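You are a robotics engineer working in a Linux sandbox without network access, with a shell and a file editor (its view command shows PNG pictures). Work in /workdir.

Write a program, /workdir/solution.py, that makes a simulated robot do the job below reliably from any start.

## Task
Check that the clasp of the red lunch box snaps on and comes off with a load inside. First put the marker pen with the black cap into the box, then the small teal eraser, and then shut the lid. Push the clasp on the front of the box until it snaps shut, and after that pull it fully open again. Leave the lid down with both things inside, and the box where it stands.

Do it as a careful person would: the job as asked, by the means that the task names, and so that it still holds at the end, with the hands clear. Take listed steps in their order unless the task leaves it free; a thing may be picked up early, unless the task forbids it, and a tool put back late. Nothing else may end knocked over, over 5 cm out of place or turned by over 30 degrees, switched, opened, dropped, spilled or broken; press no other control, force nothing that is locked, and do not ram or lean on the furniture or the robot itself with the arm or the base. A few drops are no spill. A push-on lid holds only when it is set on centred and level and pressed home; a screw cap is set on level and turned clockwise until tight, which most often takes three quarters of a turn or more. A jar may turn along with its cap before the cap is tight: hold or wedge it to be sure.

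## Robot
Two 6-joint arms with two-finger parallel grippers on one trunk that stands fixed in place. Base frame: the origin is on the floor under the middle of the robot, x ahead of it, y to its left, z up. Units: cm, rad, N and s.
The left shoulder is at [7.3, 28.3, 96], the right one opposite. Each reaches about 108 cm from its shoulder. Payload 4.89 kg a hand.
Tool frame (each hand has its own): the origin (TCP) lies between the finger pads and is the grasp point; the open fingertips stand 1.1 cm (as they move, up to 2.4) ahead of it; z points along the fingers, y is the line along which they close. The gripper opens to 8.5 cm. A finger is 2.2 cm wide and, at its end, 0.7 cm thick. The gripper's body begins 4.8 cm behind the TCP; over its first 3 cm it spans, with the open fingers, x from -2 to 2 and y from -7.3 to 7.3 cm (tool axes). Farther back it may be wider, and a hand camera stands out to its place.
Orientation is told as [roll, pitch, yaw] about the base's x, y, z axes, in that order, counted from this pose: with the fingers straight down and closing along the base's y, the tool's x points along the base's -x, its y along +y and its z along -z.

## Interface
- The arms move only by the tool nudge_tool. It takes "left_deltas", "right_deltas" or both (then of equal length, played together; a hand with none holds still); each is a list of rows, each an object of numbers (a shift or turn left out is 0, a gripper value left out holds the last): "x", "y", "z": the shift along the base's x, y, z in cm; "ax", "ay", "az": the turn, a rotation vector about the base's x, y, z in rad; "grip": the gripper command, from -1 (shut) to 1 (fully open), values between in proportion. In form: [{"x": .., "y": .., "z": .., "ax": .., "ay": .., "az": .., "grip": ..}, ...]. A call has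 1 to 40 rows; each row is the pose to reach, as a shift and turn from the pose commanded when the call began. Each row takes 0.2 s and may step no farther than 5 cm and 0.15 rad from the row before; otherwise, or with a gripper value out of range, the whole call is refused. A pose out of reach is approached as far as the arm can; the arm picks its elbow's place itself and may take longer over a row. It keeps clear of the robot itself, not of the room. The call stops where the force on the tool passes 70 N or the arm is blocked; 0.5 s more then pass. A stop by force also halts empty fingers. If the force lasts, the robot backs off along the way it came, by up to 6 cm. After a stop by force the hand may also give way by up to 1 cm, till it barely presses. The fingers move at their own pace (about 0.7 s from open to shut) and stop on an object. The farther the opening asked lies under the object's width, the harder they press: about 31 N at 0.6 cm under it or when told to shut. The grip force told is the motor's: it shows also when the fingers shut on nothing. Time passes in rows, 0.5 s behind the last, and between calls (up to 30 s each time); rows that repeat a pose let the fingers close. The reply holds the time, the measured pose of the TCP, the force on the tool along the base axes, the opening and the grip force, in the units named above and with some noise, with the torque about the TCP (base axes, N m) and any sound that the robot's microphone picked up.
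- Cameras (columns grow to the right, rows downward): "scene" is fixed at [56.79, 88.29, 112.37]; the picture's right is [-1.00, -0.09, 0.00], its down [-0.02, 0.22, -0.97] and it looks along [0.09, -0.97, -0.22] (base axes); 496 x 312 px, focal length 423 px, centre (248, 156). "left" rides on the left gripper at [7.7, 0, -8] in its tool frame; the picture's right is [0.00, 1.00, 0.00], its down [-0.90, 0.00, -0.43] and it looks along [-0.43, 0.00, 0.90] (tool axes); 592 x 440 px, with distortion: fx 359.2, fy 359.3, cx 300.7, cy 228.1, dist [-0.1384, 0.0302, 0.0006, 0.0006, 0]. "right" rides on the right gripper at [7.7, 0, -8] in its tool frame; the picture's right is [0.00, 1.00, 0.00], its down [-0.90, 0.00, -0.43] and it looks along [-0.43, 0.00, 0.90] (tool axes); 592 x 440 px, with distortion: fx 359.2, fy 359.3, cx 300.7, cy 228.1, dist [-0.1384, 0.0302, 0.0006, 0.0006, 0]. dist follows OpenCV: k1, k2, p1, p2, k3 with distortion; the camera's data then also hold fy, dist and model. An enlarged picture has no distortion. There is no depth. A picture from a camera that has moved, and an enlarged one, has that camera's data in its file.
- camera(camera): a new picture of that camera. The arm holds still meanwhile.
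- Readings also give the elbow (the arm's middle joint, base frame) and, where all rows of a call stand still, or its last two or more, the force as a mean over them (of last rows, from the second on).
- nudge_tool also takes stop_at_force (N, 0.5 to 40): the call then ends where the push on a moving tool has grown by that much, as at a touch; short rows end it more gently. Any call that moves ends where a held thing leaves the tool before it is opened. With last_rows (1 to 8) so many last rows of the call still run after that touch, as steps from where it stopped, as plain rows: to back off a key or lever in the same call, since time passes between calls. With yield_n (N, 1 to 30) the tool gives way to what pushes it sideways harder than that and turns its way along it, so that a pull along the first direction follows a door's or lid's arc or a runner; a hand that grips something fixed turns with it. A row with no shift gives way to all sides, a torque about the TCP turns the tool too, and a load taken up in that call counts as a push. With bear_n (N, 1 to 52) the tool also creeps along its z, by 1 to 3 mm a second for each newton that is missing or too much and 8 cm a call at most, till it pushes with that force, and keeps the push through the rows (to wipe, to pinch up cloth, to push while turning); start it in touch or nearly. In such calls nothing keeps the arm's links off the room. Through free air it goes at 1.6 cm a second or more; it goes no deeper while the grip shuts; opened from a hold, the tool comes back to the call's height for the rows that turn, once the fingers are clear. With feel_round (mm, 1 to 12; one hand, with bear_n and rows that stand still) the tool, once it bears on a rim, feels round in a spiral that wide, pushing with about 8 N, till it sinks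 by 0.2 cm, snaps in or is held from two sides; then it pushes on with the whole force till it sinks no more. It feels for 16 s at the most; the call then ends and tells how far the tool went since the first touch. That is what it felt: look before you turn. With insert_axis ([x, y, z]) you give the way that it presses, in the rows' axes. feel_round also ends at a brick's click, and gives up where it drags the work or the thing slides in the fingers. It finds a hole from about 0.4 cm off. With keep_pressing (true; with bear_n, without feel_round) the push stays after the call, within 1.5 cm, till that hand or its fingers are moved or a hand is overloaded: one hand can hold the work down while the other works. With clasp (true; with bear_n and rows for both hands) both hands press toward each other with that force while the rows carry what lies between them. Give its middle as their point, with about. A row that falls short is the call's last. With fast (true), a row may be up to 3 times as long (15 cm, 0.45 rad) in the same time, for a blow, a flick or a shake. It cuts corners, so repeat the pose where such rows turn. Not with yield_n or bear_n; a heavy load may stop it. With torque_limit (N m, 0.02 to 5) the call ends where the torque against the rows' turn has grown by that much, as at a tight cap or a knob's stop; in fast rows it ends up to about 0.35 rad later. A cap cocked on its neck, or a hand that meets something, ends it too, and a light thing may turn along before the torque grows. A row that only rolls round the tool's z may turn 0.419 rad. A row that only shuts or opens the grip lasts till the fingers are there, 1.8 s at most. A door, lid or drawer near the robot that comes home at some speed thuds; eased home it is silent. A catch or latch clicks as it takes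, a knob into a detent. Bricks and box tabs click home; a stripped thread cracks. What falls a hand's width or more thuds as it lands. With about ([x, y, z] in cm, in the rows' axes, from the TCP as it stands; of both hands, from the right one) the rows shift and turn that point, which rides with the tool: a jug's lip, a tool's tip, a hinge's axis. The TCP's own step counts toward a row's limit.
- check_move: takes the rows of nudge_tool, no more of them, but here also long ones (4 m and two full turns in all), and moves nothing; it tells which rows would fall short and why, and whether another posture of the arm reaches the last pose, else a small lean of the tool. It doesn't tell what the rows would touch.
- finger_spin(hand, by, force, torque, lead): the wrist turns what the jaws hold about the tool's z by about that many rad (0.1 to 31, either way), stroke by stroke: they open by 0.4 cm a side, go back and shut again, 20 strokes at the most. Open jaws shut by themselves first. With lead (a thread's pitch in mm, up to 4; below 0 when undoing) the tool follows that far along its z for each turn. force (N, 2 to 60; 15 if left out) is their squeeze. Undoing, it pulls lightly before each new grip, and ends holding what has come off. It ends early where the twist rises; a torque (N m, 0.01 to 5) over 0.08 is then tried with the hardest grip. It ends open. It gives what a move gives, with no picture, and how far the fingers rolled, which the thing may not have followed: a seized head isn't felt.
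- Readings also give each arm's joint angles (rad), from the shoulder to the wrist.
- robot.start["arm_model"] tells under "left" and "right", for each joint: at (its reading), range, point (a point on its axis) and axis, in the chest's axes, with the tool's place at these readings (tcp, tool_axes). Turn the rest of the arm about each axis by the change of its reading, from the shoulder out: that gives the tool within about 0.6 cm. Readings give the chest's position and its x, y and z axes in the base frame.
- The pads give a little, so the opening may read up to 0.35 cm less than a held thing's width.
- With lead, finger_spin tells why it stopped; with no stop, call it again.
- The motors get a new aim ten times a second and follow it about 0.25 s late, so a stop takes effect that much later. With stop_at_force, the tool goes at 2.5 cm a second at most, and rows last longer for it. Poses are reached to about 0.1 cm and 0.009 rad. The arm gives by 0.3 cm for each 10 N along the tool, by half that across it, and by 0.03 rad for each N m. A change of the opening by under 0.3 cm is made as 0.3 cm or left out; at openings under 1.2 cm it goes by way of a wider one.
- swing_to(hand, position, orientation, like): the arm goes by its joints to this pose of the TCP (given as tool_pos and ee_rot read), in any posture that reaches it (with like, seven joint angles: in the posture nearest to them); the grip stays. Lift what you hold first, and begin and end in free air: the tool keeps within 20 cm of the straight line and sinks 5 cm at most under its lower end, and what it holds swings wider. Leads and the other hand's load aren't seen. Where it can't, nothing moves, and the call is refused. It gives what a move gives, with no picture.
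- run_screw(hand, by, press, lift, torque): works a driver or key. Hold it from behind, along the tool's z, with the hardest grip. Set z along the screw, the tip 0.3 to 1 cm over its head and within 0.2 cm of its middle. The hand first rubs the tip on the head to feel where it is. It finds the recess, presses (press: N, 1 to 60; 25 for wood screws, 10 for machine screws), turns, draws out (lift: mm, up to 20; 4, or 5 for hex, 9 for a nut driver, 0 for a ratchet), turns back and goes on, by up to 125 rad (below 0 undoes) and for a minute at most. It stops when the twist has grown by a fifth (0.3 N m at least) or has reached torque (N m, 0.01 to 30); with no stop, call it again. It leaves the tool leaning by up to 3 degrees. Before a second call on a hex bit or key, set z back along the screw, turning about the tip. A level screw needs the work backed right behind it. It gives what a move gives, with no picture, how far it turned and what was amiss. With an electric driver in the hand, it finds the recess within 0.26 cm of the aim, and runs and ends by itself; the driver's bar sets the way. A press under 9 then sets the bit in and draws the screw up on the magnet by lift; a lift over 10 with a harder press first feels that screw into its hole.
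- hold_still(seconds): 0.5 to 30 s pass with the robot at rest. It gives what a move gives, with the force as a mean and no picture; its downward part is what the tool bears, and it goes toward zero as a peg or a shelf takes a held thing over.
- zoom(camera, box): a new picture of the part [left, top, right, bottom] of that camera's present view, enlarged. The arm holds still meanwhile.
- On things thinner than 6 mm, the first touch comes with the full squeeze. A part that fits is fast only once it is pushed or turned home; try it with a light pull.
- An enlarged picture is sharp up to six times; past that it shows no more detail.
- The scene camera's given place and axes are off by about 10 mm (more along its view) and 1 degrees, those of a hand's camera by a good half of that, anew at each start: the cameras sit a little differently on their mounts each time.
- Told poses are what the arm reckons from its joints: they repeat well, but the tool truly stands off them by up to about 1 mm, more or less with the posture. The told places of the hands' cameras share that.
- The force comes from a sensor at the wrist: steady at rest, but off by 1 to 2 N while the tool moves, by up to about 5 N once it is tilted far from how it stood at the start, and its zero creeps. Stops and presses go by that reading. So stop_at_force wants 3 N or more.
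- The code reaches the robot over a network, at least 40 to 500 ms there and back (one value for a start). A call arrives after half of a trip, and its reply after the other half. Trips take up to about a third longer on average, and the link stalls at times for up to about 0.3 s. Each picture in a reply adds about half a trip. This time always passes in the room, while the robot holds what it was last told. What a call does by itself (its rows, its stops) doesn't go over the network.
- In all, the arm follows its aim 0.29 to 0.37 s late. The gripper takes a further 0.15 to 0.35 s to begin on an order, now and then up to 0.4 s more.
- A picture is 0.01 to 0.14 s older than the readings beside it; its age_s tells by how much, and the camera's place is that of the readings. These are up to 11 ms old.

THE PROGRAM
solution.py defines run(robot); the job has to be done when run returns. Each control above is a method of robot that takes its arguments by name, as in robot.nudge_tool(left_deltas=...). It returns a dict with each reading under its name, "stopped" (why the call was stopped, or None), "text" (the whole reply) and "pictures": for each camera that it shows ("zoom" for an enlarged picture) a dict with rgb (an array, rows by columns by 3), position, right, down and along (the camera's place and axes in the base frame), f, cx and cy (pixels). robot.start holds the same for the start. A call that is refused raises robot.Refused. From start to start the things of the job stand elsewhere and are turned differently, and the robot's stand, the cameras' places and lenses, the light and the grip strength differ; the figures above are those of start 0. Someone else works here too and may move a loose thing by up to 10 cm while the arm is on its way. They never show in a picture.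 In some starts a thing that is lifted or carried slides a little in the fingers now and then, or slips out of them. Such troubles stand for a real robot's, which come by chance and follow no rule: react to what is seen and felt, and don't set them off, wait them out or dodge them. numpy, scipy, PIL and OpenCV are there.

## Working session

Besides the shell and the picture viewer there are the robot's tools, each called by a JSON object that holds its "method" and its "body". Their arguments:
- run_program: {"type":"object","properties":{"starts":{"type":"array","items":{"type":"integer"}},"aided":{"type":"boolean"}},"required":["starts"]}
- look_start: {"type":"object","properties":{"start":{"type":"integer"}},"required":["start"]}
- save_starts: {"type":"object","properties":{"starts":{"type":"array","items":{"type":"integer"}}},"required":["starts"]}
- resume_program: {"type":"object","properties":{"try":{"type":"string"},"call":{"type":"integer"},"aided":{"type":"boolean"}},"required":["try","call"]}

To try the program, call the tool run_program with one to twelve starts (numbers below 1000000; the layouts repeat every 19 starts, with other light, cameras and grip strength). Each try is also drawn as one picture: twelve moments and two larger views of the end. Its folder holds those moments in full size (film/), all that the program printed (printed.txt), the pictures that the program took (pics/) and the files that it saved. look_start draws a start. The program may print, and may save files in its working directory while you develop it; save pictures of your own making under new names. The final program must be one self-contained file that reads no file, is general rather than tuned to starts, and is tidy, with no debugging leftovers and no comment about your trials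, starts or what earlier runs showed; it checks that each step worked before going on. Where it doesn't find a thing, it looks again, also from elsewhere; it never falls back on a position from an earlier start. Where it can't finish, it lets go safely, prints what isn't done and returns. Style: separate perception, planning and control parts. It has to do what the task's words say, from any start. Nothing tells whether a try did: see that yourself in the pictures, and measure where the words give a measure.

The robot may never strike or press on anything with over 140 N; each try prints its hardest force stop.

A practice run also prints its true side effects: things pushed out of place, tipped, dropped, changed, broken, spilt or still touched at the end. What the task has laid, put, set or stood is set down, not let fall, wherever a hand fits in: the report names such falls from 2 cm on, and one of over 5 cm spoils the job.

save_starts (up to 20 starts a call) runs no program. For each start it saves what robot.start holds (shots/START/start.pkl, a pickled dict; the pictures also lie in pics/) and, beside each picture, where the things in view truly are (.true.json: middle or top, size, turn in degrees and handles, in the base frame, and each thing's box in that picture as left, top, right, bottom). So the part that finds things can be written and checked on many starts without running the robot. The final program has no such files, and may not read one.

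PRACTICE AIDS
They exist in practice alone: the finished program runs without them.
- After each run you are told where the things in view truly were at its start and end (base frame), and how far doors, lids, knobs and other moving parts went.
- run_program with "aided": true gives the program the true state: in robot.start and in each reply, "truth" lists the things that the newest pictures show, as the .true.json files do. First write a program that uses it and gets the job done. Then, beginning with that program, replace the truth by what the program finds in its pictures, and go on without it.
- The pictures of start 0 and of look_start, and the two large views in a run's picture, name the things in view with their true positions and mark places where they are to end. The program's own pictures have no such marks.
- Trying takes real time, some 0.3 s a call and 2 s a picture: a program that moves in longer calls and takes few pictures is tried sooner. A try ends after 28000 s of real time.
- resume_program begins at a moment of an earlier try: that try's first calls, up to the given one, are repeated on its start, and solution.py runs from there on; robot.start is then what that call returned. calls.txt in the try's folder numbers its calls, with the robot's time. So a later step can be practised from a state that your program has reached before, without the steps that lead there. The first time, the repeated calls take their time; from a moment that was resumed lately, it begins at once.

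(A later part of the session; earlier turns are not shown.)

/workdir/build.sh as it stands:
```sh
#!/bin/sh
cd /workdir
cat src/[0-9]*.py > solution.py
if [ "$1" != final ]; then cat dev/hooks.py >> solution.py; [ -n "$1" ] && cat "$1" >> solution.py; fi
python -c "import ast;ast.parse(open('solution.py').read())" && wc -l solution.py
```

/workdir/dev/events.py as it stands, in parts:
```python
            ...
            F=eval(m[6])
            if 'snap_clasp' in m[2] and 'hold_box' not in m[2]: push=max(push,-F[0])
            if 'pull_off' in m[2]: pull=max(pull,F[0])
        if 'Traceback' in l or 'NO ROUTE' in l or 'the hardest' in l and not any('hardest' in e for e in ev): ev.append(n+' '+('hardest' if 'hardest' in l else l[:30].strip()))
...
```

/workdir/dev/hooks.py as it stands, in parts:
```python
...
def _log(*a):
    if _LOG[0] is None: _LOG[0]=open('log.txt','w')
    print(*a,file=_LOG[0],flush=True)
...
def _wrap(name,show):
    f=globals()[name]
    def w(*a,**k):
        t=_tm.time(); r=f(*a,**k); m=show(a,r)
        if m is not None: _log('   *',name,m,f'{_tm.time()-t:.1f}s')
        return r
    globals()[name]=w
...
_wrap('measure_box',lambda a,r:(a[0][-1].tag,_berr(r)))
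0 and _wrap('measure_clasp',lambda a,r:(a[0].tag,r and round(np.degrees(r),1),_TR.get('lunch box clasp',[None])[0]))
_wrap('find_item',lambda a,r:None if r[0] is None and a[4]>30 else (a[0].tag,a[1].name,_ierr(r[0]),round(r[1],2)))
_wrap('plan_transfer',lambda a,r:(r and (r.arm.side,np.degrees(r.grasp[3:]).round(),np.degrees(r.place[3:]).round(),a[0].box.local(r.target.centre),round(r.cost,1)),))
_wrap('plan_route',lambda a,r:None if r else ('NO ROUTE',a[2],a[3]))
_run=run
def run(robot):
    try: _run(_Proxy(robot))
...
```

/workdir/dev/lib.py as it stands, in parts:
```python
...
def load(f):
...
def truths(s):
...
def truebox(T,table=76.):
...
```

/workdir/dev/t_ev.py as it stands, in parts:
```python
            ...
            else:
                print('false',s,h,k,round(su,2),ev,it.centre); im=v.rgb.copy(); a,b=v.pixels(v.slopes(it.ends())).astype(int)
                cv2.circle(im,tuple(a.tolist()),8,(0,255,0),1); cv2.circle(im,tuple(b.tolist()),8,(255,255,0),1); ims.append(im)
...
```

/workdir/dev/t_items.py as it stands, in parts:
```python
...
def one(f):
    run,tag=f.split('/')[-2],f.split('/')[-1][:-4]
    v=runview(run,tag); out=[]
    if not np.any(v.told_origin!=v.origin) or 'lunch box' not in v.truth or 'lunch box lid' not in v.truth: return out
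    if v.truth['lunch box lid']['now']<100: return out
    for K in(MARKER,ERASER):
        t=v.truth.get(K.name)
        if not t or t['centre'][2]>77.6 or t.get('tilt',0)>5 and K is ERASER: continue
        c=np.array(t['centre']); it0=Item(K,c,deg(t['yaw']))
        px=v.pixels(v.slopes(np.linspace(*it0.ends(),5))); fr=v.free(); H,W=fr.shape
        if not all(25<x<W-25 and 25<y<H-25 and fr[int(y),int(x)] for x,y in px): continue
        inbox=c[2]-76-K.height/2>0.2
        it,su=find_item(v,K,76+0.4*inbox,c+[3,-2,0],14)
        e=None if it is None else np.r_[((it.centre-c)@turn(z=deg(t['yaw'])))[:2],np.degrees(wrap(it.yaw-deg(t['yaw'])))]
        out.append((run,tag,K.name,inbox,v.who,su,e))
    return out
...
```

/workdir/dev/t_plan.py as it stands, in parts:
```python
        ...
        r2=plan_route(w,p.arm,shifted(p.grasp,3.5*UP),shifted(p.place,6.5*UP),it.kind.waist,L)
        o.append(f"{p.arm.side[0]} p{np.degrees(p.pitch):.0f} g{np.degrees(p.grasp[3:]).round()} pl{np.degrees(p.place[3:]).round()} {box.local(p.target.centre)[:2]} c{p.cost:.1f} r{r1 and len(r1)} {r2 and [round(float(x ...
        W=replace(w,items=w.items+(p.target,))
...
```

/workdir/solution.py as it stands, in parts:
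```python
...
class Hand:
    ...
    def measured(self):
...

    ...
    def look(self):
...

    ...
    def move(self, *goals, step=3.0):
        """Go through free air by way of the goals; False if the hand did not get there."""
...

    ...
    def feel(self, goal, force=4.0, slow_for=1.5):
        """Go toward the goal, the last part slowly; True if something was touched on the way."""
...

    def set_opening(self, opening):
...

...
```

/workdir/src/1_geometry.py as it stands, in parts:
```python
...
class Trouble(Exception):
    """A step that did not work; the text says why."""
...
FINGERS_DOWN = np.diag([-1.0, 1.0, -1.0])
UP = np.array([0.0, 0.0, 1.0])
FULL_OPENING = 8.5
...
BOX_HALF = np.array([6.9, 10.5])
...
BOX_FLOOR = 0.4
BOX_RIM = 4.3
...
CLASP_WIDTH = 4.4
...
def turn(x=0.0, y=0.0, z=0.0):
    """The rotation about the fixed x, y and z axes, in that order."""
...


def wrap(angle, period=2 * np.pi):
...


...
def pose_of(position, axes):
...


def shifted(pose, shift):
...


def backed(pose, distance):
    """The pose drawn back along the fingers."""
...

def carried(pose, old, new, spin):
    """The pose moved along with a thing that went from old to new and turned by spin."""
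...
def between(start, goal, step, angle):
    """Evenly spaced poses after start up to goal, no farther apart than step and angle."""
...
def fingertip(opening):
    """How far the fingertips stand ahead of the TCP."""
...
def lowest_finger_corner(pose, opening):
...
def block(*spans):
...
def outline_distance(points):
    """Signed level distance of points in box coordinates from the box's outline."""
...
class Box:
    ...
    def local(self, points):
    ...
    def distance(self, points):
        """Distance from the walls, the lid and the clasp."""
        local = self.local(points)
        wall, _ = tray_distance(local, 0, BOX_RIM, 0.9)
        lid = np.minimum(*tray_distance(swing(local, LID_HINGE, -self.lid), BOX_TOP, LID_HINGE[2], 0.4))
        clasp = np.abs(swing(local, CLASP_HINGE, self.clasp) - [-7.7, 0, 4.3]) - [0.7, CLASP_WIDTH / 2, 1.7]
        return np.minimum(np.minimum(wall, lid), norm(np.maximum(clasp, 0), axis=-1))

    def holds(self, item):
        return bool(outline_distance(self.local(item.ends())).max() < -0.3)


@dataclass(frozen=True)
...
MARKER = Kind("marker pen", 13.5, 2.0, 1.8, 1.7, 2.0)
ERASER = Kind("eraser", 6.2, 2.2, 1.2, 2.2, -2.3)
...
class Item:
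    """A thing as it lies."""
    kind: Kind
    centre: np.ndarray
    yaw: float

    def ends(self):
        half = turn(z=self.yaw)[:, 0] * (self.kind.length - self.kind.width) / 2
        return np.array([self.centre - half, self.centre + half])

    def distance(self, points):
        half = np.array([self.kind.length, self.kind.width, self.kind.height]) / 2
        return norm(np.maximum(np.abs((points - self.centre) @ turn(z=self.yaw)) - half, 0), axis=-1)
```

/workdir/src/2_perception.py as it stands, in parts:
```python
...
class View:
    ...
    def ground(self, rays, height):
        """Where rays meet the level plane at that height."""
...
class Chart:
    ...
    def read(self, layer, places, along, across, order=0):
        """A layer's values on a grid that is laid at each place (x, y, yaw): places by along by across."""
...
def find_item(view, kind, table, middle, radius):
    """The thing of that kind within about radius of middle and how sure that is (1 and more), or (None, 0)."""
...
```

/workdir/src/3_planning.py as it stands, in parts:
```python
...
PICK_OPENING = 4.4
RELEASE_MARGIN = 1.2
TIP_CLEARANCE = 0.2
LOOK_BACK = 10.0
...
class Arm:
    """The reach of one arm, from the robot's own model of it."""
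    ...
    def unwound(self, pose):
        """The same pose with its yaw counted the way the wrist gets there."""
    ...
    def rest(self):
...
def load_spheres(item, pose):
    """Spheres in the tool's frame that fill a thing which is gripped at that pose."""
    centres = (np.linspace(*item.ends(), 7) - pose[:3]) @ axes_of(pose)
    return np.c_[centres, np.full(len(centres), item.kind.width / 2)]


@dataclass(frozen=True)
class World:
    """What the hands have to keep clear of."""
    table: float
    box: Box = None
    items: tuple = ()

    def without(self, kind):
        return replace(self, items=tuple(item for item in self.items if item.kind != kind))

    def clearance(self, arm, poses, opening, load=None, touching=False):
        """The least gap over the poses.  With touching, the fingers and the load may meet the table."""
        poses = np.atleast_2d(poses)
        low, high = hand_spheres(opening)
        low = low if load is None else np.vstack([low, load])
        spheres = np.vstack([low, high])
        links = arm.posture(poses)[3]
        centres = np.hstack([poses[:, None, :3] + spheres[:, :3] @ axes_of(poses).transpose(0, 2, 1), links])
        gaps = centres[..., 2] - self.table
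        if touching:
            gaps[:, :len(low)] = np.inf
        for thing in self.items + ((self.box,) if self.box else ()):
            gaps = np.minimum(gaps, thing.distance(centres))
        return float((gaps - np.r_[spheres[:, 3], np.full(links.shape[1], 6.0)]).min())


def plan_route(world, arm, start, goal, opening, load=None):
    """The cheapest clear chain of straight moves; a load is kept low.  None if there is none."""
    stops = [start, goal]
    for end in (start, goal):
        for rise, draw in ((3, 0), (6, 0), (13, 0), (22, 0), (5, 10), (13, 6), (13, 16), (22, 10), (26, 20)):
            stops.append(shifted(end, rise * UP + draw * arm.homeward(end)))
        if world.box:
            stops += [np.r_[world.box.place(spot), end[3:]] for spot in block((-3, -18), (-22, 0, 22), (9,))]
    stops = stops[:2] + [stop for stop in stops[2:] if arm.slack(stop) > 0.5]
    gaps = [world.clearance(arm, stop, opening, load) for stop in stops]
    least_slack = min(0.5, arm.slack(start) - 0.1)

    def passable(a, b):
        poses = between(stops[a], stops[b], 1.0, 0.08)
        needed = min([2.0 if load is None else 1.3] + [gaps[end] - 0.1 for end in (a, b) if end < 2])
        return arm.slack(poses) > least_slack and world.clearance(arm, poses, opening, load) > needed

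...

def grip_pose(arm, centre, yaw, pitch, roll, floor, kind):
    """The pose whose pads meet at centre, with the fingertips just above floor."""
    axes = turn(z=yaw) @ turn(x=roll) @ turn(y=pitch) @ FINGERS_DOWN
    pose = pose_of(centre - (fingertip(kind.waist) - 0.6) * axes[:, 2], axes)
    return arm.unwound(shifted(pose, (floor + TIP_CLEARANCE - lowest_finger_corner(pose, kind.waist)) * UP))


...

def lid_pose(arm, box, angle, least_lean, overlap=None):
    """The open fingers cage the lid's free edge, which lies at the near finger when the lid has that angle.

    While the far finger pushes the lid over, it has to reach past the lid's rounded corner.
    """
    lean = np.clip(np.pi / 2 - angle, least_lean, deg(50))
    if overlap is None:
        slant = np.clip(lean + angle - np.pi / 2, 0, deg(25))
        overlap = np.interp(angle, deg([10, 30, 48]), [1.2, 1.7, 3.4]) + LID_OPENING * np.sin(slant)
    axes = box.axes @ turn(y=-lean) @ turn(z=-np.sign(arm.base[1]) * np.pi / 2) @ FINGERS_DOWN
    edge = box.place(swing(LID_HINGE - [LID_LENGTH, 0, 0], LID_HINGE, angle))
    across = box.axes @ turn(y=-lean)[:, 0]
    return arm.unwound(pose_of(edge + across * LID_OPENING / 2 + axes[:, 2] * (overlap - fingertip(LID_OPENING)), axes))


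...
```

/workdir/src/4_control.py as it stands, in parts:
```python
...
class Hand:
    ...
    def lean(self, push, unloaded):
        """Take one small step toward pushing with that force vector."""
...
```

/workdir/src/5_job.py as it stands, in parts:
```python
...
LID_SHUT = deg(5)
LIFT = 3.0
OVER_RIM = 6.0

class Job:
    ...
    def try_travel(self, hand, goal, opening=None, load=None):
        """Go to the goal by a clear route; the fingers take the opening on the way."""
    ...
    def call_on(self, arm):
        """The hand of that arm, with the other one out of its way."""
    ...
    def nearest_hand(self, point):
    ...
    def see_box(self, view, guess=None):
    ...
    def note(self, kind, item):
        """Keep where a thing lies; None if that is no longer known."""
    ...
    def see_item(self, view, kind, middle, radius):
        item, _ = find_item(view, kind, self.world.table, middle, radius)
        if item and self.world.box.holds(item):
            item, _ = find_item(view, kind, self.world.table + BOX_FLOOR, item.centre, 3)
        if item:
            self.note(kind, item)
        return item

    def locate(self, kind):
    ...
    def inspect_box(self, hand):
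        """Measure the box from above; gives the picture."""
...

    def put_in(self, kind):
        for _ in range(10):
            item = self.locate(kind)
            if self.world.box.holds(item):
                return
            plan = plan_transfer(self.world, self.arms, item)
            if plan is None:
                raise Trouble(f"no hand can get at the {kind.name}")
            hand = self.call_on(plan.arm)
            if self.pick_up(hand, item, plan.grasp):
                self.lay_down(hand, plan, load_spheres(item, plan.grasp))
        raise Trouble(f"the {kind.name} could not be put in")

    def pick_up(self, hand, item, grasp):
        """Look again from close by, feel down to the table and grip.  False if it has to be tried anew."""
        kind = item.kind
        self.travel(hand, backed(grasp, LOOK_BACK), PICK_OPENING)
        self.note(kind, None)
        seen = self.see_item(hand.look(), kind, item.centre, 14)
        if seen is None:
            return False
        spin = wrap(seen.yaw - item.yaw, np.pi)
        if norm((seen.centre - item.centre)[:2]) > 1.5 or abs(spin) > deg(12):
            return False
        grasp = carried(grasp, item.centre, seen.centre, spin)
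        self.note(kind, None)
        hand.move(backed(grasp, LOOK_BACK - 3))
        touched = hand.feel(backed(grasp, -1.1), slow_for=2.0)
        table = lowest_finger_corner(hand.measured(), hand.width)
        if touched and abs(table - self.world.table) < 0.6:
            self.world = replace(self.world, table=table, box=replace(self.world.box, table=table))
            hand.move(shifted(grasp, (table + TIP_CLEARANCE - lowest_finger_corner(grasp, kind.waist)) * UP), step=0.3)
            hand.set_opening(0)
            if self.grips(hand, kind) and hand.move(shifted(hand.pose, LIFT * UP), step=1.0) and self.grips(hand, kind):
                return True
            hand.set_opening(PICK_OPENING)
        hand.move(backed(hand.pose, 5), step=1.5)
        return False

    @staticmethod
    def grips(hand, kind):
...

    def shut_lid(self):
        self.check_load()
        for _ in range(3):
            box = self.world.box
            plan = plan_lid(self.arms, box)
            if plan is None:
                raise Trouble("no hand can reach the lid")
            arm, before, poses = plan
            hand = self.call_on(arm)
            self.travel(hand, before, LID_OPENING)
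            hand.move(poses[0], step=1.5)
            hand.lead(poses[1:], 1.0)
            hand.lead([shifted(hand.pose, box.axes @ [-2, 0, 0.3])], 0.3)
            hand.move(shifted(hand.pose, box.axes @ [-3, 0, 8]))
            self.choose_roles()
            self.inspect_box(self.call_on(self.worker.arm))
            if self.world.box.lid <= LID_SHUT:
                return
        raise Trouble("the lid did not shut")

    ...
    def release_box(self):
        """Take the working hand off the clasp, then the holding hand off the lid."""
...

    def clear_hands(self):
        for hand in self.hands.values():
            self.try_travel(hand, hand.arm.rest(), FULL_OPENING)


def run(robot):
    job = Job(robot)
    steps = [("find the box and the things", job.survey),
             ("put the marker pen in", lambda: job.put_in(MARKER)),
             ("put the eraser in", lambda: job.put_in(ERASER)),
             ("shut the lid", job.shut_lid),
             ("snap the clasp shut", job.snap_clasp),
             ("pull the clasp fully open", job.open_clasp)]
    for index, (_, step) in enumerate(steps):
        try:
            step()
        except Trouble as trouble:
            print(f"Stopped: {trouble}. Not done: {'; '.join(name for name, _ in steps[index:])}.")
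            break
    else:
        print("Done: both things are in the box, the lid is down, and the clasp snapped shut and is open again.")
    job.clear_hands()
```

View /workdir/tmp/a.png

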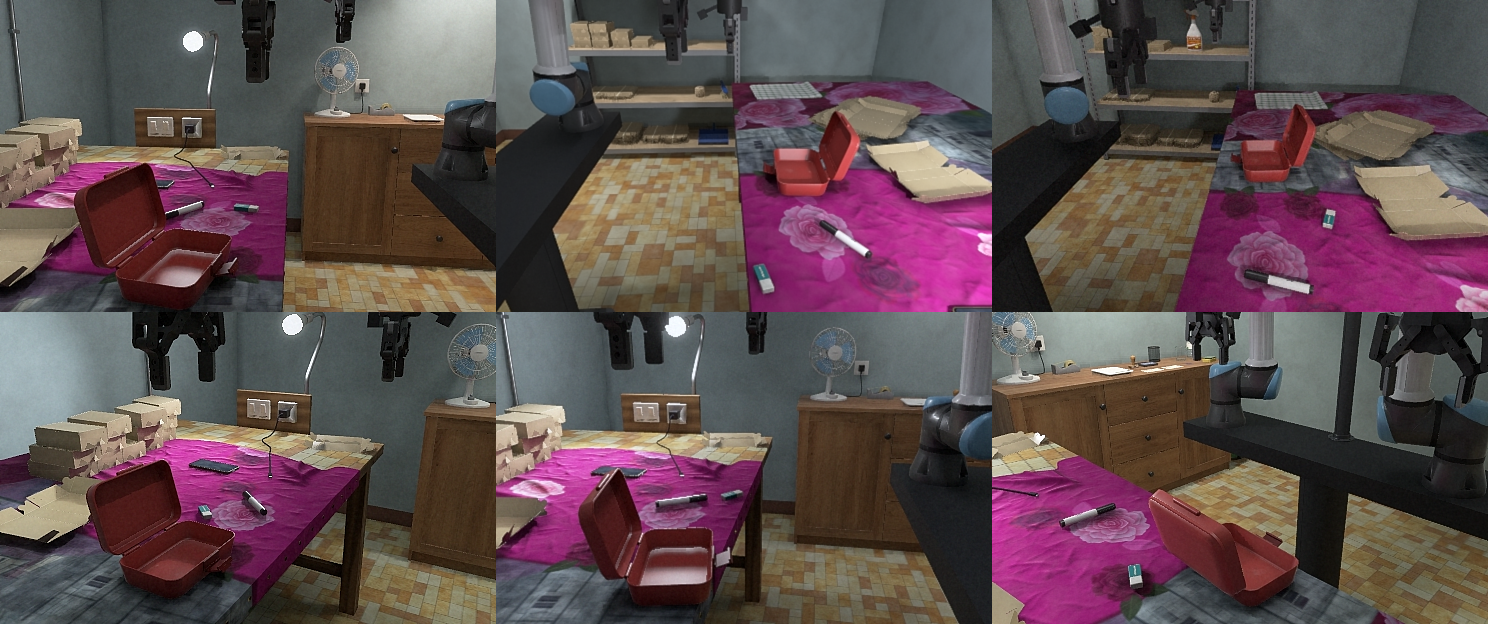

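```bash
cd /workdir; python - <<'EOF'
p='src/3_planning.py'; s=open(p).read()
a=s.index('def grip_pose'); b=s.index('def lid_pose')
s=s[:a]+'''@dataclass(frozen=True)
class Grip:
    """How a thing is held: the hand's pitch along it, and how far from its middle toward the hand's lean."""
    pitch: float
    offset: float

    @property
    def cost(self):
        return 5 * abs(self.pitch) + 2 * self.offset

    def pose(self, arm, item, flip, roll, floor):
        """The pose whose pads meet on the thing, with the fingertips just above floor."""
        level = turn(z=item.yaw + flip)
        axes = level @ turn(x=roll) @ turn(y=self.pitch) @ FINGERS_DOWN
        spot = item.centre + np.sign(self.pitch) * self.offset * level[:, 0]
        pose = pose_of(spot - (fingertip(item.kind.waist) - 0.6) * axes[:, 2], axes)
        return arm.unwound(shifted(pose, (floor + TIP_CLEARANCE - lowest_finger_corner(pose, item.kind.waist)) * UP))


GRIPS = sorted([Grip(deg(pitch), 0.0) for pitch in (0, 12, -12, 23, -21, 34, -34, 45)]
               + [Grip(deg(pitch), 1.8) for pitch in (12, -12, 23, -21, 34, -34, 45)], key=lambda grip: grip.cost)


@dataclass(frozen=True, eq=False)
class Transfer:
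    """One hand's way to take a thing and to lay it down as target."""
    arm: Arm
    grasp: np.ndarray
    place: np.ndarray
    target: Item
    cost: float


def shortfall(value, wanted):
    return max(0.0, wanted - value)


def stretch_cost(slack):
    return shortfall(slack, 3) + 0.08 * shortfall(slack, 12)


def grasp_options(world, arm, item, grip):
    """(cost, pose) of the ways to take the thing with that grip."""
    for flip, roll in itertools.product((0, np.pi), (0, -0.15, 0.15)):
        pose = grip.pose(arm, item, flip, roll, world.table)
        poses = np.vstack([between(backed(pose, LOOK_BACK), pose, 1.0, 1), backed(pose, LOOK_BACK),
                           shifted(pose, 4 * UP)])
        slack = arm.slack(poses)
        gap = world.clearance(arm, poses, PICK_OPENING, touching=True) if slack > 1 else -1
        if gap > 0.2:
            yield 25 * abs(roll) + stretch_cost(slack) + 4 * shortfall(gap, 1.5), pose


def place_options(world, arm, target, grip, floor):
    """(cost, pose) of the ways to lay the thing down as target with that grip."""
    for flip, roll in itertools.product((0, np.pi), (0, -0.15, 0.15)):
        pose = grip.pose(arm, target, flip, roll, floor)
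        poses = np.vstack([between(shifted(pose, 7 * UP), pose, 1.0, 1), shifted(pose, 7 * UP)])
        slack = arm.slack(poses)
        if slack > 1:
            size = target.kind.waist + RELEASE_MARGIN, load_spheres(target, pose)
            gap = replace(world, items=()).clearance(arm, poses, *size, touching=True)
            room = world.clearance(arm, poses, *size, touching=True)
            if gap > 0.2:
                yield 12 * abs(roll) + stretch_cost(slack) + 6 * shortfall(gap, 0.6) + 8 * shortfall(room, 0.5), pose


def best_transfer(world, arms, item, targets, floor):
    """The cheapest way to move the thing to one of the targets, which are (cost, item); or None."""
    world, best = world.without(item.kind), None
    for grip, arm in itertools.product(GRIPS, arms):
        if best and grip.cost >= best.cost:
            break
        grasp = min(grasp_options(world, arm, item, grip), key=lambda option: option[0], default=None)
        for target_cost, target in sorted(targets, key=lambda target: target[0]) if grasp else ():
            spent = grip.cost + grasp[0] + target_cost
            if best and spent >= best.cost:
                break
            for cost, place in place_options(world, arm, target, grip, floor):
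                cost += spent + 0.3 * abs(place[5] - grasp[1][5])
                if best is None or cost < best.cost:
                    best = Transfer(arm, grasp[1], place, target, cost)
    return best


def plan_into_box(world, arms, item):
    """The thing is laid along the box's width, on its own side if there is room."""
    kind, box = item.kind, world.box
    spare = BOX_HALF[1] - 2.6 - kind.length / 2
    targets = [(abs(u - kind.berth) + 0.3 * abs(v),
                Item(kind, box.place([u, v, BOX_FLOOR + kind.height / 2]), box.yaw + np.pi / 2))
               for u in (kind.berth, kind.berth - 0.5, -kind.berth) for v in np.linspace(-spare, spare, 5)]
    return best_transfer(world, arms, item, targets, box.table + BOX_FLOOR)


def plan_transfer(world, arms, item):
    """Into the box if one grip can do it; else to a spot beside the box from which another can."""
    direct = plan_into_box(world, arms, item)
    if direct:
        return direct
    box, kind = world.box, item.kind
    side = np.sign(item.centre[1] - box.y)
    spots = [Item(kind, np.array([box.x + ahead, box.y + side * aside, world.table + kind.height / 2]), yaw)
             for ahead, aside, yaw in block((2, 6), (20, 25, 30), deg([0, 45, 90, 135]))]
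    onward = [(plan_into_box(world, arms, spot), spot) for spot in spots]
    return best_transfer(world, arms, item, [(plan.cost, spot) for plan, spot in onward if plan], world.table)


'''+s[b:]
open(p,'w').write(s)
EOF
sed -i 's/p{np.degrees(p.pitch):.0f} //' dev/t_plan.py; python dev/t_plan.py
```

```text
0 r g[  0. -21.  56.] pl[ -0. -21.  80.] [2. 0.] c2.7 r1 [9, 10] 0.2s | l g[   0.    0. -190.] pl[   0.    0. -100.] [-2.3  0. ] c0.8 r1 [9, 9] 0.0s ('l', 0) l
1 r g[   0.   12. -109.] pl[  0.  12. -99.] [ 2.   -1.15] c2.4 r1 [9, 10] 0.3s | r g[  0. -12.  64.] pl[  0. -12.  81.] [-2.3 -0. ] c1.7 r1 [9, 10] 0.1s ('l', 0) l
2 l g[  0. -12. -22.] pl[ -0. -12. -85.] [2. 0.] c1.8 r1 [9, 10] 0.2s | l g[  0.   0. -24.] pl[  0.   0. -85.] [-2.3 -0. ] c0.5 r1 [9, 9] 0.0s ('l', 0) l
3 r g[ -0. -12. -56.] pl[  0. -12.  86.] [2. 0.] c2.5 r1 [9, 10] 0.3s | r g[  0.   0. -78.] pl[  0.   0. -94.] [-2.3 -0. ] c0.7 r1 [9, 9] 0.0s ('l', 20) l
4 r g[0. 0. 8.] pl[ 0.  0. 90.] [2. 0.] c1.1 r1 [9, 10] 0.1s | r g[ 0.  0. 91.] pl[ 0.  0. 90.] [-2.3  0. ] c0.4 r1 [9, 9] 0.0s ('l', 0) l
5 l g[   0.    0. -162.] pl[  0.   0. -84.] [2. 0.] c1.0 r1 [9, 10] 0.1s | r g[ 0.  0. 33.] pl[ 0.  0. 96.] [-2.3  0. ] c1.0 r1 [9, 9] 0.0s ('l', 0) l
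6 r g[  0.   0. -18.] pl[  0.   0. -90.] [2. 0.] c1.0 r1 [9, 10] 0.1s | l g[   0.    0. -108.] pl[  0.   0. -90.] [-2.3  0. ] c0.1 r1 [9, 9] 0.0s ('l', 0) l
7 r g[ -0. -21.  98.] pl[ -0. -21.  84.] [2. 0.] c2.9 r1 [9, 10] 0.3s | l g[   0.    0. -169.] pl[  0.   0. -96.] [-2.3 -0. ] c0.7 r1 [9, 9] 0.0s ('l', 10) l
8 l g[  0. -12. -13.] pl[ -0. -12. -84.] [ 2. -0.] c2.0 r1 [10] 0.3s | l g[-9.  0. 73.] pl[ 0.  0. 96.] [-2.3  0. ] c4.5 r1 [11, 9] 0.2s ('l', 0) l
9 l g[  0.   0. -69.] pl[  0.   0. -81.] [2. 0.] c0.7 r1 [9, 10] 0.0s | l g[ 0.  0. 98.] pl[ 0.  0. 99.] [-2.3  0. ] c0.5 r1 [11, 9] 0.0s ('l', 0) l
10 l g[  0. -12. -91.] pl[  0. -12. -82.] [ 2. -0.] c1.8 r1 [9, 10] 0.1s | l g[  0.   0. -65.] pl[  0.   0. -82.] [-2.3 -0. ] c0.2 r1 [9, 9] 0.0s ('l', 0) l
11 r g[  0. -12.  84.] pl[  0. -12.  90.] [2. 0.] c1.7 r1 [9, 10] 0.2s | l g[ 0.  0. 70.] pl[ 0.  0. 90.] [-2.3  0. ] c0.1 r1 [9, 9] 0.0s ('l', 0) l
12 l g[  0.  12. 140.] pl[-0. 12. 89.] [2. 0.] c1.7 r1 [9, 10] 0.2s | l g[  0.  12. 137.] pl[-0. 12. 89.] [-2.3 -0. ] c1.8 r1 [11, 10] 0.1s ('l', 0) l
13 r g[ 0.  0. 90.] pl[-9.  0. 91.] [2. 0.] c3.9 r1 [9, 10] 0.3s | r g[ 0.  0. 89.] pl[ 0.  0. 91.] [-2.3  0. ] c0.7 r1 [9, 9] 0.0s ('l', 0) l
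14 r g[  0.  12. -90.] pl[   0.   12. -102.] [2. 0.] c1.7 r1 [9, 10] 0.2s | r g[  0.   0. -57.] pl[   0.    0. -102.] [-2.3 -2.4] c1.6 r1 [9, 9] 0.1s ('l', 0) l
15 l g[   0.    0. -178.] pl[  0.   0. -88.] [ 2. -0.] c1.0 r1 [9, 10] 0.1s | r g[   0.   12. -113.] pl[  0.  12. -88.] [-2.3  0. ] c1.8 r1 [9, 10] 0.1s ('l', 0) l
16 r g[  0.  23. -92.] pl[   0.   23. -102.] [ 2.   -0.57] c2.9 r1 [9, 10] 0.3s | l g[   0.    0. -167.] pl[   0.    0. -102.] [-2.3  0. ] c0.9 r1 [9, 9] 0.0s ('l', 0) l
17 r g[   0.    0. -150.] pl[  0.   0. -77.] [2. 0.] c0.5 r1 [9, 10] 0.1s | r g[   0.    0. -132.] pl[  0.   0. -77.] [-2.3 -0. ] c0.3 r1 [9, 9] 0.0s ('l', 0) l
18 r g[ -0. -12.  -4.] pl[ -0. -12.  87.] [2. 0.] c2.1 r1 [9, 10] 0.4s | r g[  0. -34.  61.] pl[ 10. -34.  81.] [-2.3 -0. ] c8.5 r1 [11, 9, 10] 0.7s ('l', 0) l
```

```bash
cd /workdir; cat > dev/t_plan2.py <<'EOF'
exec(open('/workdir/dev/lib.py').read())
from multiprocessing import Pool
def items(T): return [Item(k,np.array(T[k.name]['centre']),deg(T[k.name]['yaw'])) for k in(MARKER,ERASER)]
def one(seed):
    rng=np.random.default_rng(seed); s=seed%19
    S=pickle.load(open(f'shots/{s}/start.pkl','rb')); T=truths(s); box=truebox(T); arms=[Arm(S,h) for h in('left','right')]
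    I=items(T); k=rng.integers(2); it=I[k]
    others=(I[1],) if k==0 else (Item(MARKER,box.place([2,0,1.3]),box.yaw+np.pi/2),)
    while True:
        if MODE=='moved':
            a=rng.uniform(0,7); c=it.centre+rng.uniform(3,10)*np.array([np.cos(a),np.sin(a),0]); yaw=it.yaw+rng.uniform(-.5,.5)
        else:
            sh=rng.uniform(0.1,1); c=it.centre+sh*(box.place([0,0,it.kind.height/2])-it.centre)+[*rng.normal(0,1.5,2),0]
            yaw=it.yaw+sh*wrap(box.yaw+np.pi/2-it.yaw,np.pi)+rng.normal(0,.3)
        n=Item(it.kind,c,yaw); pts=np.linspace(*n.ends(),9)
        if box.distance(pts).min()>it.kind.width/2 and outline_distance(box.local(pts)).min()>0 and min(o.distance(pts).min() for o in others)>1.1: break
    W=World(76.,box,others+(n,)); t=time.time(); p=plan_transfer(W,arms,n); t=time.time()-t
    res='none'
    if p:
        w=W.without(n.kind); L=load_spheres(n,p.grasp)
        r1=plan_route(W,p.arm,p.arm.rest(),backed(p.grasp,LOOK_BACK),PICK_OPENING)
        r2=plan_route(w,p.arm,shifted(p.grasp,3*UP),shifted(p.place,6*UP),n.kind.waist,L)
        res=('direct' if box.holds(p.target) else 'relay')+('' if r1 else ' NOR1')+('' if r2 else ' NOR2')
    return s,n.kind.name,res,box.local(c)[:2].round(1),round(np.degrees(wrap(yaw-box.yaw,np.pi))),round(box.distance(pts).min()-it.kind.width/2,1),round(min(o.distance(pts).min() for o in others)-it.kind.width/2,1),round(t,1)
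MODE=sys.argv[1]
with Pool(2) as p: R=p.map(one,range(int(sys.argv[2])))
import collections
print(collections.Counter((r[1],r[2]) for r in R),max(r[-1] for r in R))
for r in R:
    if r[2]!='direct': print(*r)
EOF
time python dev/t_plan2.py moved 380; time python dev/t_plan2.py slip 380
```

```text
Counter({('eraser', 'direct'): 197, ('marker pen', 'direct'): 179, ('eraser', 'none'): 3, ('eraser', 'direct NOR1 NOR2'): 1}) 1.1
18 eraser direct NOR1 NOR2 [19.3 -4.3] 75 8.2 14.6 0.4
8 eraser none [ 21.8 -28.9] 89 19.8 26.5 0.8
18 eraser none [ 9.3 -7. ] 75 1.6 5.0 1.1
18 eraser none [10.4 -4.9] 77 2.5 5.9 1.0
Counter({('eraser', 'direct'): 187, ('marker pen', 'direct'): 168, ('eraser', 'none'): 12, ('marker pen', 'direct NOR2'): 11, ('eraser', 'direct NOR2'): 2}) 1.4
18 eraser none [11.2 -7.4] 79 2.6 7.0 1.4
16 marker pen direct NOR2 [  9.6 -16.4] -60 1.3 16.1 0.0
16 marker pen direct NOR2 [  8.6 -12.9] 85 1.8 17.7 0.0
0 marker pen direct NOR2 [  8.1 -11.4] 81 1.4 17.7 0.1
18 eraser none [12.8 -7.9] 79 3.3 8.7 1.0
1 marker pen direct NOR2 [  9.9 -12.7] -83 2.0 23.5 0.1
15 eraser none [ 7.4 -7.4] 82 0.1 3.4 1.3
0 marker pen direct NOR2 [  7.3 -12.9] 89 0.2 16.1 0.1
15 eraser none [ 9.2 -9.9] 56 2.2 5.8 1.3
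18 eraser none [ 7.5 -8.4] -84 0.1 3.2 1.0
18 eraser none [ 7.7 -5.6] 86 0.4 3.5 1.0
15 eraser direct NOR2 [ 11.2 -11.2] 66 3.1 8.2 0.2
18 eraser none [12.5 -7.7] 58 2.8 7.7 1.0
1 marker pen direct NOR2 [  8.4 -14.1] -84 0.6 21.6 0.1
14 marker pen direct NOR2 [  6.8 -13.9] 76 1.1 18.2 0.1
18 eraser none [15.  -7.9] 58 4.3 10.2 1.0
1 marker pen direct NOR2 [  9.8 -13.1] 72 2.5 22.6 0.1
18 eraser none [ 8.8 -4.6] 77 1.1 4.2 1.0
18 eraser direct NOR2 [ 12.6 -10.9] 84 3.4 8.9 0.2
0 marker pen direct NOR2 [  5.8 -14.2] 67 0.9 14.4 0.1
14 marker pen direct NOR2 [  4.6 -15. ] 66 0.2 18.2 0.0
18 eraser none [12.6 -5.9] 84 3.1 8.4 1.0
14 marker pen direct NOR2 [  7.  -17.6] 86 2.1 14.2 0.0
18 eraser none [10.8 -8.1] 71 2.6 6.7 1.2
18 eraser none [ 9.3 -3.6] 72 1.5 4.6 1.2
real	0m42.978s
user	1m23.122s
sys	0m0.146s

real	0m38.920s
user	1m12.146s
sys	0m0.210s
```

```bash
cd /workdir; python - <<'EOF'
p='src/1_geometry.py'; s=open(p).read()
s=s.replace('''    def holds(self, item):
        return bool(outline_distance(self.local(item.ends())).max() < -0.3)

''','')
s=s.replace('''norm(np.maximum(clasp, 0), axis=-1))

@dataclass''','''norm(np.maximum(clasp, 0), axis=-1))


@dataclass''')
s=s.replace('''    """A thing as it lies."""
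    kind: Kind
    centre: np.ndarray
    yaw: float

    def ends(self):
        half = turn(z=self.yaw)[:, 0] * (self.kind.length - self.kind.width) / 2
        return np.array([self.centre - half, self.centre + half])
''','''    """A thing as it lies, and whether it is wholly in the box."""
    kind: Kind
    centre: np.ndarray
    yaw: float
    inside: bool = False

    @property
    def floor(self):
        return self.centre[2] - self.kind.height / 2

    def spine(self, inset=0.0):
        """Points along its middle line, up to that far from its ends."""
        half = turn(z=self.yaw)[:, 0] * (self.kind.length / 2 - inset)
        return np.linspace(self.centre - half, self.centre + half, 7)
''')
open(p,'w').write(s)

p='src/2_perception.py'; s=open(p).read()
s=s.rstrip('\n')+'''


def seen_within_rim(view, box, points):
    """Whether the points show through the box's opening, however high they lie."""
    at_rim = view.ground((points - view.origin) @ view.axes, box.table + BOX_RIM)
    return bool(outline_distance(box.local(at_rim)).max() < -0.4)


def sight_item(view, kind, box, middle, radius):
    """The thing of that kind, on the table or in the box, or None."""
    item, _ = find_item(view, kind, box.table, middle, radius)
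    if item and seen_within_rim(view, box, item.centre[None]):
        item, _ = find_item(view, kind, box.table + BOX_FLOOR, item.centre, 3)
    return item and replace(item, inside=seen_within_rim(view, box, item.spine()))


'''
open(p,'w').write(s)

p='src/3_planning.py'; s=open(p).read()
s=s.replace("(np.linspace(*item.ends(), 7) - pose[:3])","(item.spine(item.kind.width / 2) - pose[:3])")
s=s.replace('''    def pose(self, arm, item, flip, roll, floor):
        """The pose whose pads meet on the thing, with the fingertips just above floor."""''','''    def pose(self, arm, item, flip, roll):
        """The pose whose pads meet on the thing, with the fingertips just above what it lies on."""''')
s=s.replace('''        return arm.unwound(shifted(pose, (floor + TIP_CLEARANCE - lowest_finger_corner(pose, item.kind.waist)) * UP))
''','''        return arm.unwound(at_floor(pose, item.floor, item.kind))
''')
s=s.replace('''@dataclass(frozen=True)
class Grip:''','''def at_floor(pose, floor, kind):
    """The pose raised or lowered till the fingertips, shut on a thing of that kind, are just above floor."""
    return shifted(pose, (floor + TIP_CLEARANCE - lowest_finger_corner(pose, kind.waist)) * UP)


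@dataclass(frozen=True)
class Grip:''')
s=s.replace("grip.pose(arm, item, flip, roll, world.table)","grip.pose(arm, item, flip, roll)").replace("grip.pose(arm, target, flip, roll, floor)","grip.pose(arm, target, flip, roll)")
s=s.replace("def place_options(world, arm, target, grip, floor):","def place_options(world, arm, target, grip):").replace("place_options(world, arm, target, grip, floor)","place_options(world, arm, target, grip)")
s=s.replace("def best_transfer(world, arms, item, targets, floor):","def best_transfer(world, arms, item, targets):")
s=s.replace("targets, box.table + BOX_FLOOR)","targets)").replace("if plan], world.table)","if plan])")
s=s.replace("box.yaw + np.pi / 2))\n","box.yaw + np.pi / 2, inside=True))\n")
s=s.replace('''def lid_pose(''','''def lift_pose(world, arm, item, grasp):
    """Where to take a thing that has just been gripped: straight up, unless it has to come out from under the lid."""
    away = world.box.axes[:, 1] * np.sign(world.box.local(item.centre)[1])
    size = item.kind.waist, load_spheres(item, grasp)
    needed = min(0.3, world.clearance(arm, grasp, *size, touching=True) - 0.3)
    for shift in (3 * UP, 6.5 * UP, 3 * UP + 5 * away, 3 * UP + 10 * away, 3 * UP + 15 * away):
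        goal = shifted(grasp, shift)
        if (arm.slack(goal) > 0.5 and world.clearance(arm, goal, *size) > 1.3
                and world.clearance(arm, between(grasp, goal, 0.5, 1), *size, touching=True) > needed):
            return goal
    return shifted(grasp, 3 * UP)


def lid_pose(''')
open(p,'w').write(s)

p='src/5_job.py'; s=open(p).read()
s=s.replace('''        item, _ = find_item(view, kind, self.world.table, middle, radius)
        if item and self.world.box.holds(item):
            item, _ = find_item(view, kind, self.world.table + BOX_FLOOR, item.centre, 3)
        if item:
            self.note(kind, item)
        return item
''','''        item = sight_item(view, kind, self.world.box, middle, radius)
        self.note(kind, item)
        return item
''')
a=s.index('    def put_in'); b=s.index('    def shut_lid')
s=s[:a]+'''    def put_in(self, kind):
        for attempt in range(12):
            item = self.locate(kind)
            if item.inside:
                return
            self.note(kind, None)
            plan = plan_transfer(self.world, self.arms, item)
            if plan is None:
                continue
            hand, grasp = self.call_on(plan.arm), plan.grasp
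            if not self.approach(hand, item, grasp):
                continue
            if attempt % 4 < 3:
                item, grasp = self.take_aim(hand, item, grasp)
            if grasp is not None and self.pick_up(hand, item, grasp):
                self.lay_down(hand, plan, load_spheres(item, grasp))
        raise Trouble(f"the {kind.name} could not be put in")

    def approach(self, hand, item, grasp):
        self.note(item.kind, item)
        arrived = self.try_travel(hand, backed(grasp, LOOK_BACK), PICK_OPENING)
        self.note(item.kind, None)
        return arrived

    def take_aim(self, hand, item, grasp):
        """Look again from close by; gives the thing and the grasp, which is None if it has to be planned anew."""
        seen = self.see_item(hand.look(), item.kind, item.centre, 14)
        spin = seen and wrap(seen.yaw - item.yaw, np.pi)
        if seen is None or norm((seen.centre - item.centre)[:2]) > 1.5 or abs(spin) > deg(12):
            return seen, None
        self.note(item.kind, None)
        return seen, carried(grasp, item.centre, seen.centre, spin)

    def pick_up(self, hand, item, grasp):
        """Feel down to the table, grip and lift; False if the thing is not in the hand then."""
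        kind = item.kind
        hand.move(backed(grasp, LOOK_BACK - 3))
        touched = hand.feel(backed(grasp, -1.1), slow_for=2.0)
        floor = lowest_finger_corner(hand.measured(), hand.width)
        if touched and abs(floor - item.floor) < 0.6:
            if outline_distance(self.world.box.local(grasp[:3])) > 0:
                self.world = replace(self.world, table=floor, box=replace(self.world.box, table=floor))
            grasp = at_floor(grasp, floor, kind)
            hand.move(grasp, step=0.3)
            hand.set_opening(0)
            if (self.grips(hand, kind) and hand.move(lift_pose(self.world, hand.arm, item, grasp), step=1.0)
                    and self.grips(hand, kind)):
                return True
            self.set_down(hand)
        hand.move(backed(hand.pose, 5), step=1.5)
        return False

    @staticmethod
    def grips(hand, kind):
        return hand.opening == 0 and kind.height - 0.6 < hand.width < kind.width + 0.6

    def lay_down(self, hand, plan, load):
        """Carry the thing low to its place, lower it until it touches, let go and look at it."""
        kind, place, box = plan.target.kind, plan.place, self.world.box
        if self.try_travel(hand, shifted(place, OVER_RIM * UP), load=load) and self.grips(hand, kind):
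            if plan.target.inside and self.see_box(hand.look()):
                now = self.world.box
                place = carried(place, box.place([0, 0, 0]), now.place([0, 0, 0]), now.yaw - box.yaw)
                hand.move(shifted(place, OVER_RIM * UP))
            hand.feel(shifted(place, -0.7 * UP))
            hand.set_opening(kind.waist + RELEASE_MARGIN)
        else:
            self.set_down(hand)
        lower = hand.pose
        self.last_seen[kind] = lower[:3]
        hand.move(shifted(lower, OVER_RIM * UP), step=1.2)
        self.try_travel(hand, backed(lower, LOOK_BACK + 1), PICK_OPENING)
        self.see_item(hand.look(), kind, lower[:3], 14)

    def set_down(self, hand):
        """Open the fingers; whatever is between them is first lowered until it touches."""
        if hand.opening == 0 and hand.width > EMPTY_WIDTH:
            drop = lowest_finger_corner(hand.pose, hand.width) - self.world.table + 0.5
            hand.feel(shifted(hand.pose, -drop * UP))
        hand.set_opening(min(max(hand.width, 2.0) + RELEASE_MARGIN, FULL_OPENING))

    # ---- the lid -----------------------------------------------------------------------------------------

    def check_load(self):
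        """See the box from above with both things in it; whatever is missing is fetched."""
        for _ in range(3):
            view = self.inspect_box(self.nearest_hand(self.world.box.place([0, 0, 0])))
            for kind in (MARKER, ERASER):
                self.see_item(view, kind, self.world.box.place([0, 0, 0]), 14)
            missing = [kind for kind in (MARKER, ERASER) if not self.locate(kind).inside]
            if not missing:
                return
            for kind in missing:
                self.put_in(kind)
        raise Trouble("the two things do not stay in the box")

'''+s[b:]
s=s.replace("LIFT = 3.0\n","EMPTY_WIDTH = 0.5\n")
a=s.index('    def clear_hands'); 
s=s[:a]+'''    def clear_hands(self):
        """Let go of everything and draw the hands back, the one that is nearer to its rest first."""
        if self.world is None:
            return
        if self.held_at is not None:
            self.worker.set_opening(CLASP_WIDTH + 1.4)
            self.release_box()
        for hand in sorted(self.hands.values(), key=lambda hand: hand.pose[0]):
            self.set_down(hand)
            self.try_travel(hand, hand.arm.rest(), FULL_OPENING)


def run(robot):
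    job = Job(robot)
    steps = [("find the box and the things", job.survey),
             ("put the marker pen in", partial(job.put_in, MARKER)),
             ("put the eraser in", partial(job.put_in, ERASER)),
             ("shut the lid", job.shut_lid),
             ("snap the clasp shut", job.snap_clasp),
             ("pull the clasp fully open", job.open_clasp)]
    for index, (_, step) in enumerate(steps):
        try:
            step()
        except Exception as trouble:
            print(f"Stopped: {trouble}. Not done: {'; '.join(name for name, _ in steps[index:])}.")
            break
    else:
        print("Done: both things are in the box, the lid is down, and the clasp snapped shut and is open again.")
    try:
        job.clear_hands()
    except Trouble as trouble:
        print(f"The hands are not clear: {trouble}.")
'''
s=s.replace("the one that is nearer to its rest first","the one nearer to the robot first")
open(p,'w').write(s)

p='dev/hooks.py'; s=open(p).read()
s=s.replace("_wrap('plan_route'","_wrap('clasp_stands_out',lambda a,r:(a[0].tag,r))\n_wrap('sight_item',lambda a,r:('inside',r.inside) if r else None)\n_wrap('plan_route'")
s=s.replace("0 and _wrap('measure_clasp',lambda a,r:(a[0].tag,r and round(np.degrees(r),1),_TR.get('lunch box clasp',[None])[0]))\n","")
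s=s.replace("_run=run\n","""def _loud(name):
    f=getattr(Job,name)
    def w(self,*a,**k):
        try: return f(self,*a,**k)
        except Exception: _log(_tb.format_exc()); raise
    setattr(Job,name,w)
for _n in ('survey','put_in','shut_lid','snap_clasp','open_clasp'): _loud(_n)
_run=run
""")
open(p,'w').write(s)
EOF
sed -i 's/np.linspace(\*it0.ends(),5)/it0.spine(1)/' dev/t_items.py; sed -i 's/it.ends()/it.spine(1)[[0,-1]]/' dev/t_ev.py
sed -i "s/np.linspace(\*n.ends(),9)/n.spine(1)/; s/box.holds(p.target)/p.target.inside/; s/shifted(p.grasp,3\*UP)/lift_pose(w,p.arm,n,p.grasp)/" dev/t_plan2.py
sed -i "s/if 'pull_off' in m\[2\]/if '_off' in m[2] and 'feel' not in m[2]/; s/'snap_clasp' in m\[2\] and 'hold_box' not in m\[2\]/'snap_clasp' in m[2] and 'hold_box' not in m[2] and 'open_clasp' not in m[2]/" dev/events.py
./build.sh; python -m pyflakes solution.py 2>/dev/null | head; python dev/t_plan2.py slip 380
```

```text
1635 solution.py
Counter({('eraser', 'direct'): 188, ('marker pen', 'direct'): 178, ('eraser', 'none'): 12, ('eraser', 'direct NOR2'): 1, ('marker pen', 'direct NOR2'): 1}) 1.3
18 eraser none [11.2 -7.4] 79 2.6 7.0 1.1
18 eraser none [12.8 -7.9] 79 3.3 8.7 1.0
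15 eraser none [ 7.4 -7.4] 82 0.1 3.4 1.3
15 eraser none [ 9.2 -9.9] 56 2.2 5.8 1.3
18 eraser none [ 7.5 -8.4] -84 0.1 3.2 1.0
18 eraser none [ 7.7 -5.6] 86 0.3 3.5 1.0
18 eraser none [12.5 -7.7] 58 2.8 7.7 1.0
18 eraser none [15.  -7.9] 58 4.3 10.2 1.1
18 eraser none [ 8.8 -4.6] 77 1.0 4.2 1.1
18 eraser direct NOR2 [ 12.6 -10.9] 84 3.4 8.9 0.2
18 eraser none [12.6 -5.9] 84 3.1 8.4 1.0
14 marker pen direct NOR2 [  7.  -17.6] 86 2.1 14.2 0.0
18 eraser none [10.8 -8.1] 71 2.6 6.7 1.1
18 eraser none [ 9.3 -3.6] 72 1.4 4.5 1.0
```

```bash
cd /workdir; python - <<'EOF'
p='src/3_planning.py'; s=open(p).read()
s=s.replace('''def plan_route(world, arm, start, goal, opening, load=None):
    """The cheapest clear chain of straight moves; a load is kept low.  None if there is none."""
''','''def plan_route(world, arm, start, goal, opening, load=None):
    """A chain of straight moves with a wide berth, else one with a narrow berth, else None."""
    return (search_route(world, arm, start, goal, opening, load, 2.0 if load is None else 1.3)
            or search_route(world, arm, start, goal, opening, load, 0.5))


def search_route(world, arm, start, goal, opening, load, margin):
    """The cheapest chain of straight moves that keeps that margin; a load is kept low."""
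''')
s=s.replace("needed = min([2.0 if load is None else 1.3] + [","needed = min([margin] + [")
s=s.replace('''        if world.box:
            stops +=''','''        stops.append(backed(end, 10))
        if world.box:
            stops +=''')
open(p,'w').write(s)
EOF
cat > dev/x_nopinch.py <<'EOF'
PINCH_HOLD=0.05
EOF
python dev/t_plan2.py slip 380 | grep -v none; ./build.sh dev/x_nopinch.py
```

```text
18 eraser direct NOR2 [ 12.6 -10.9] 84 3.4 8.9 0.2
1643 solution.py
```

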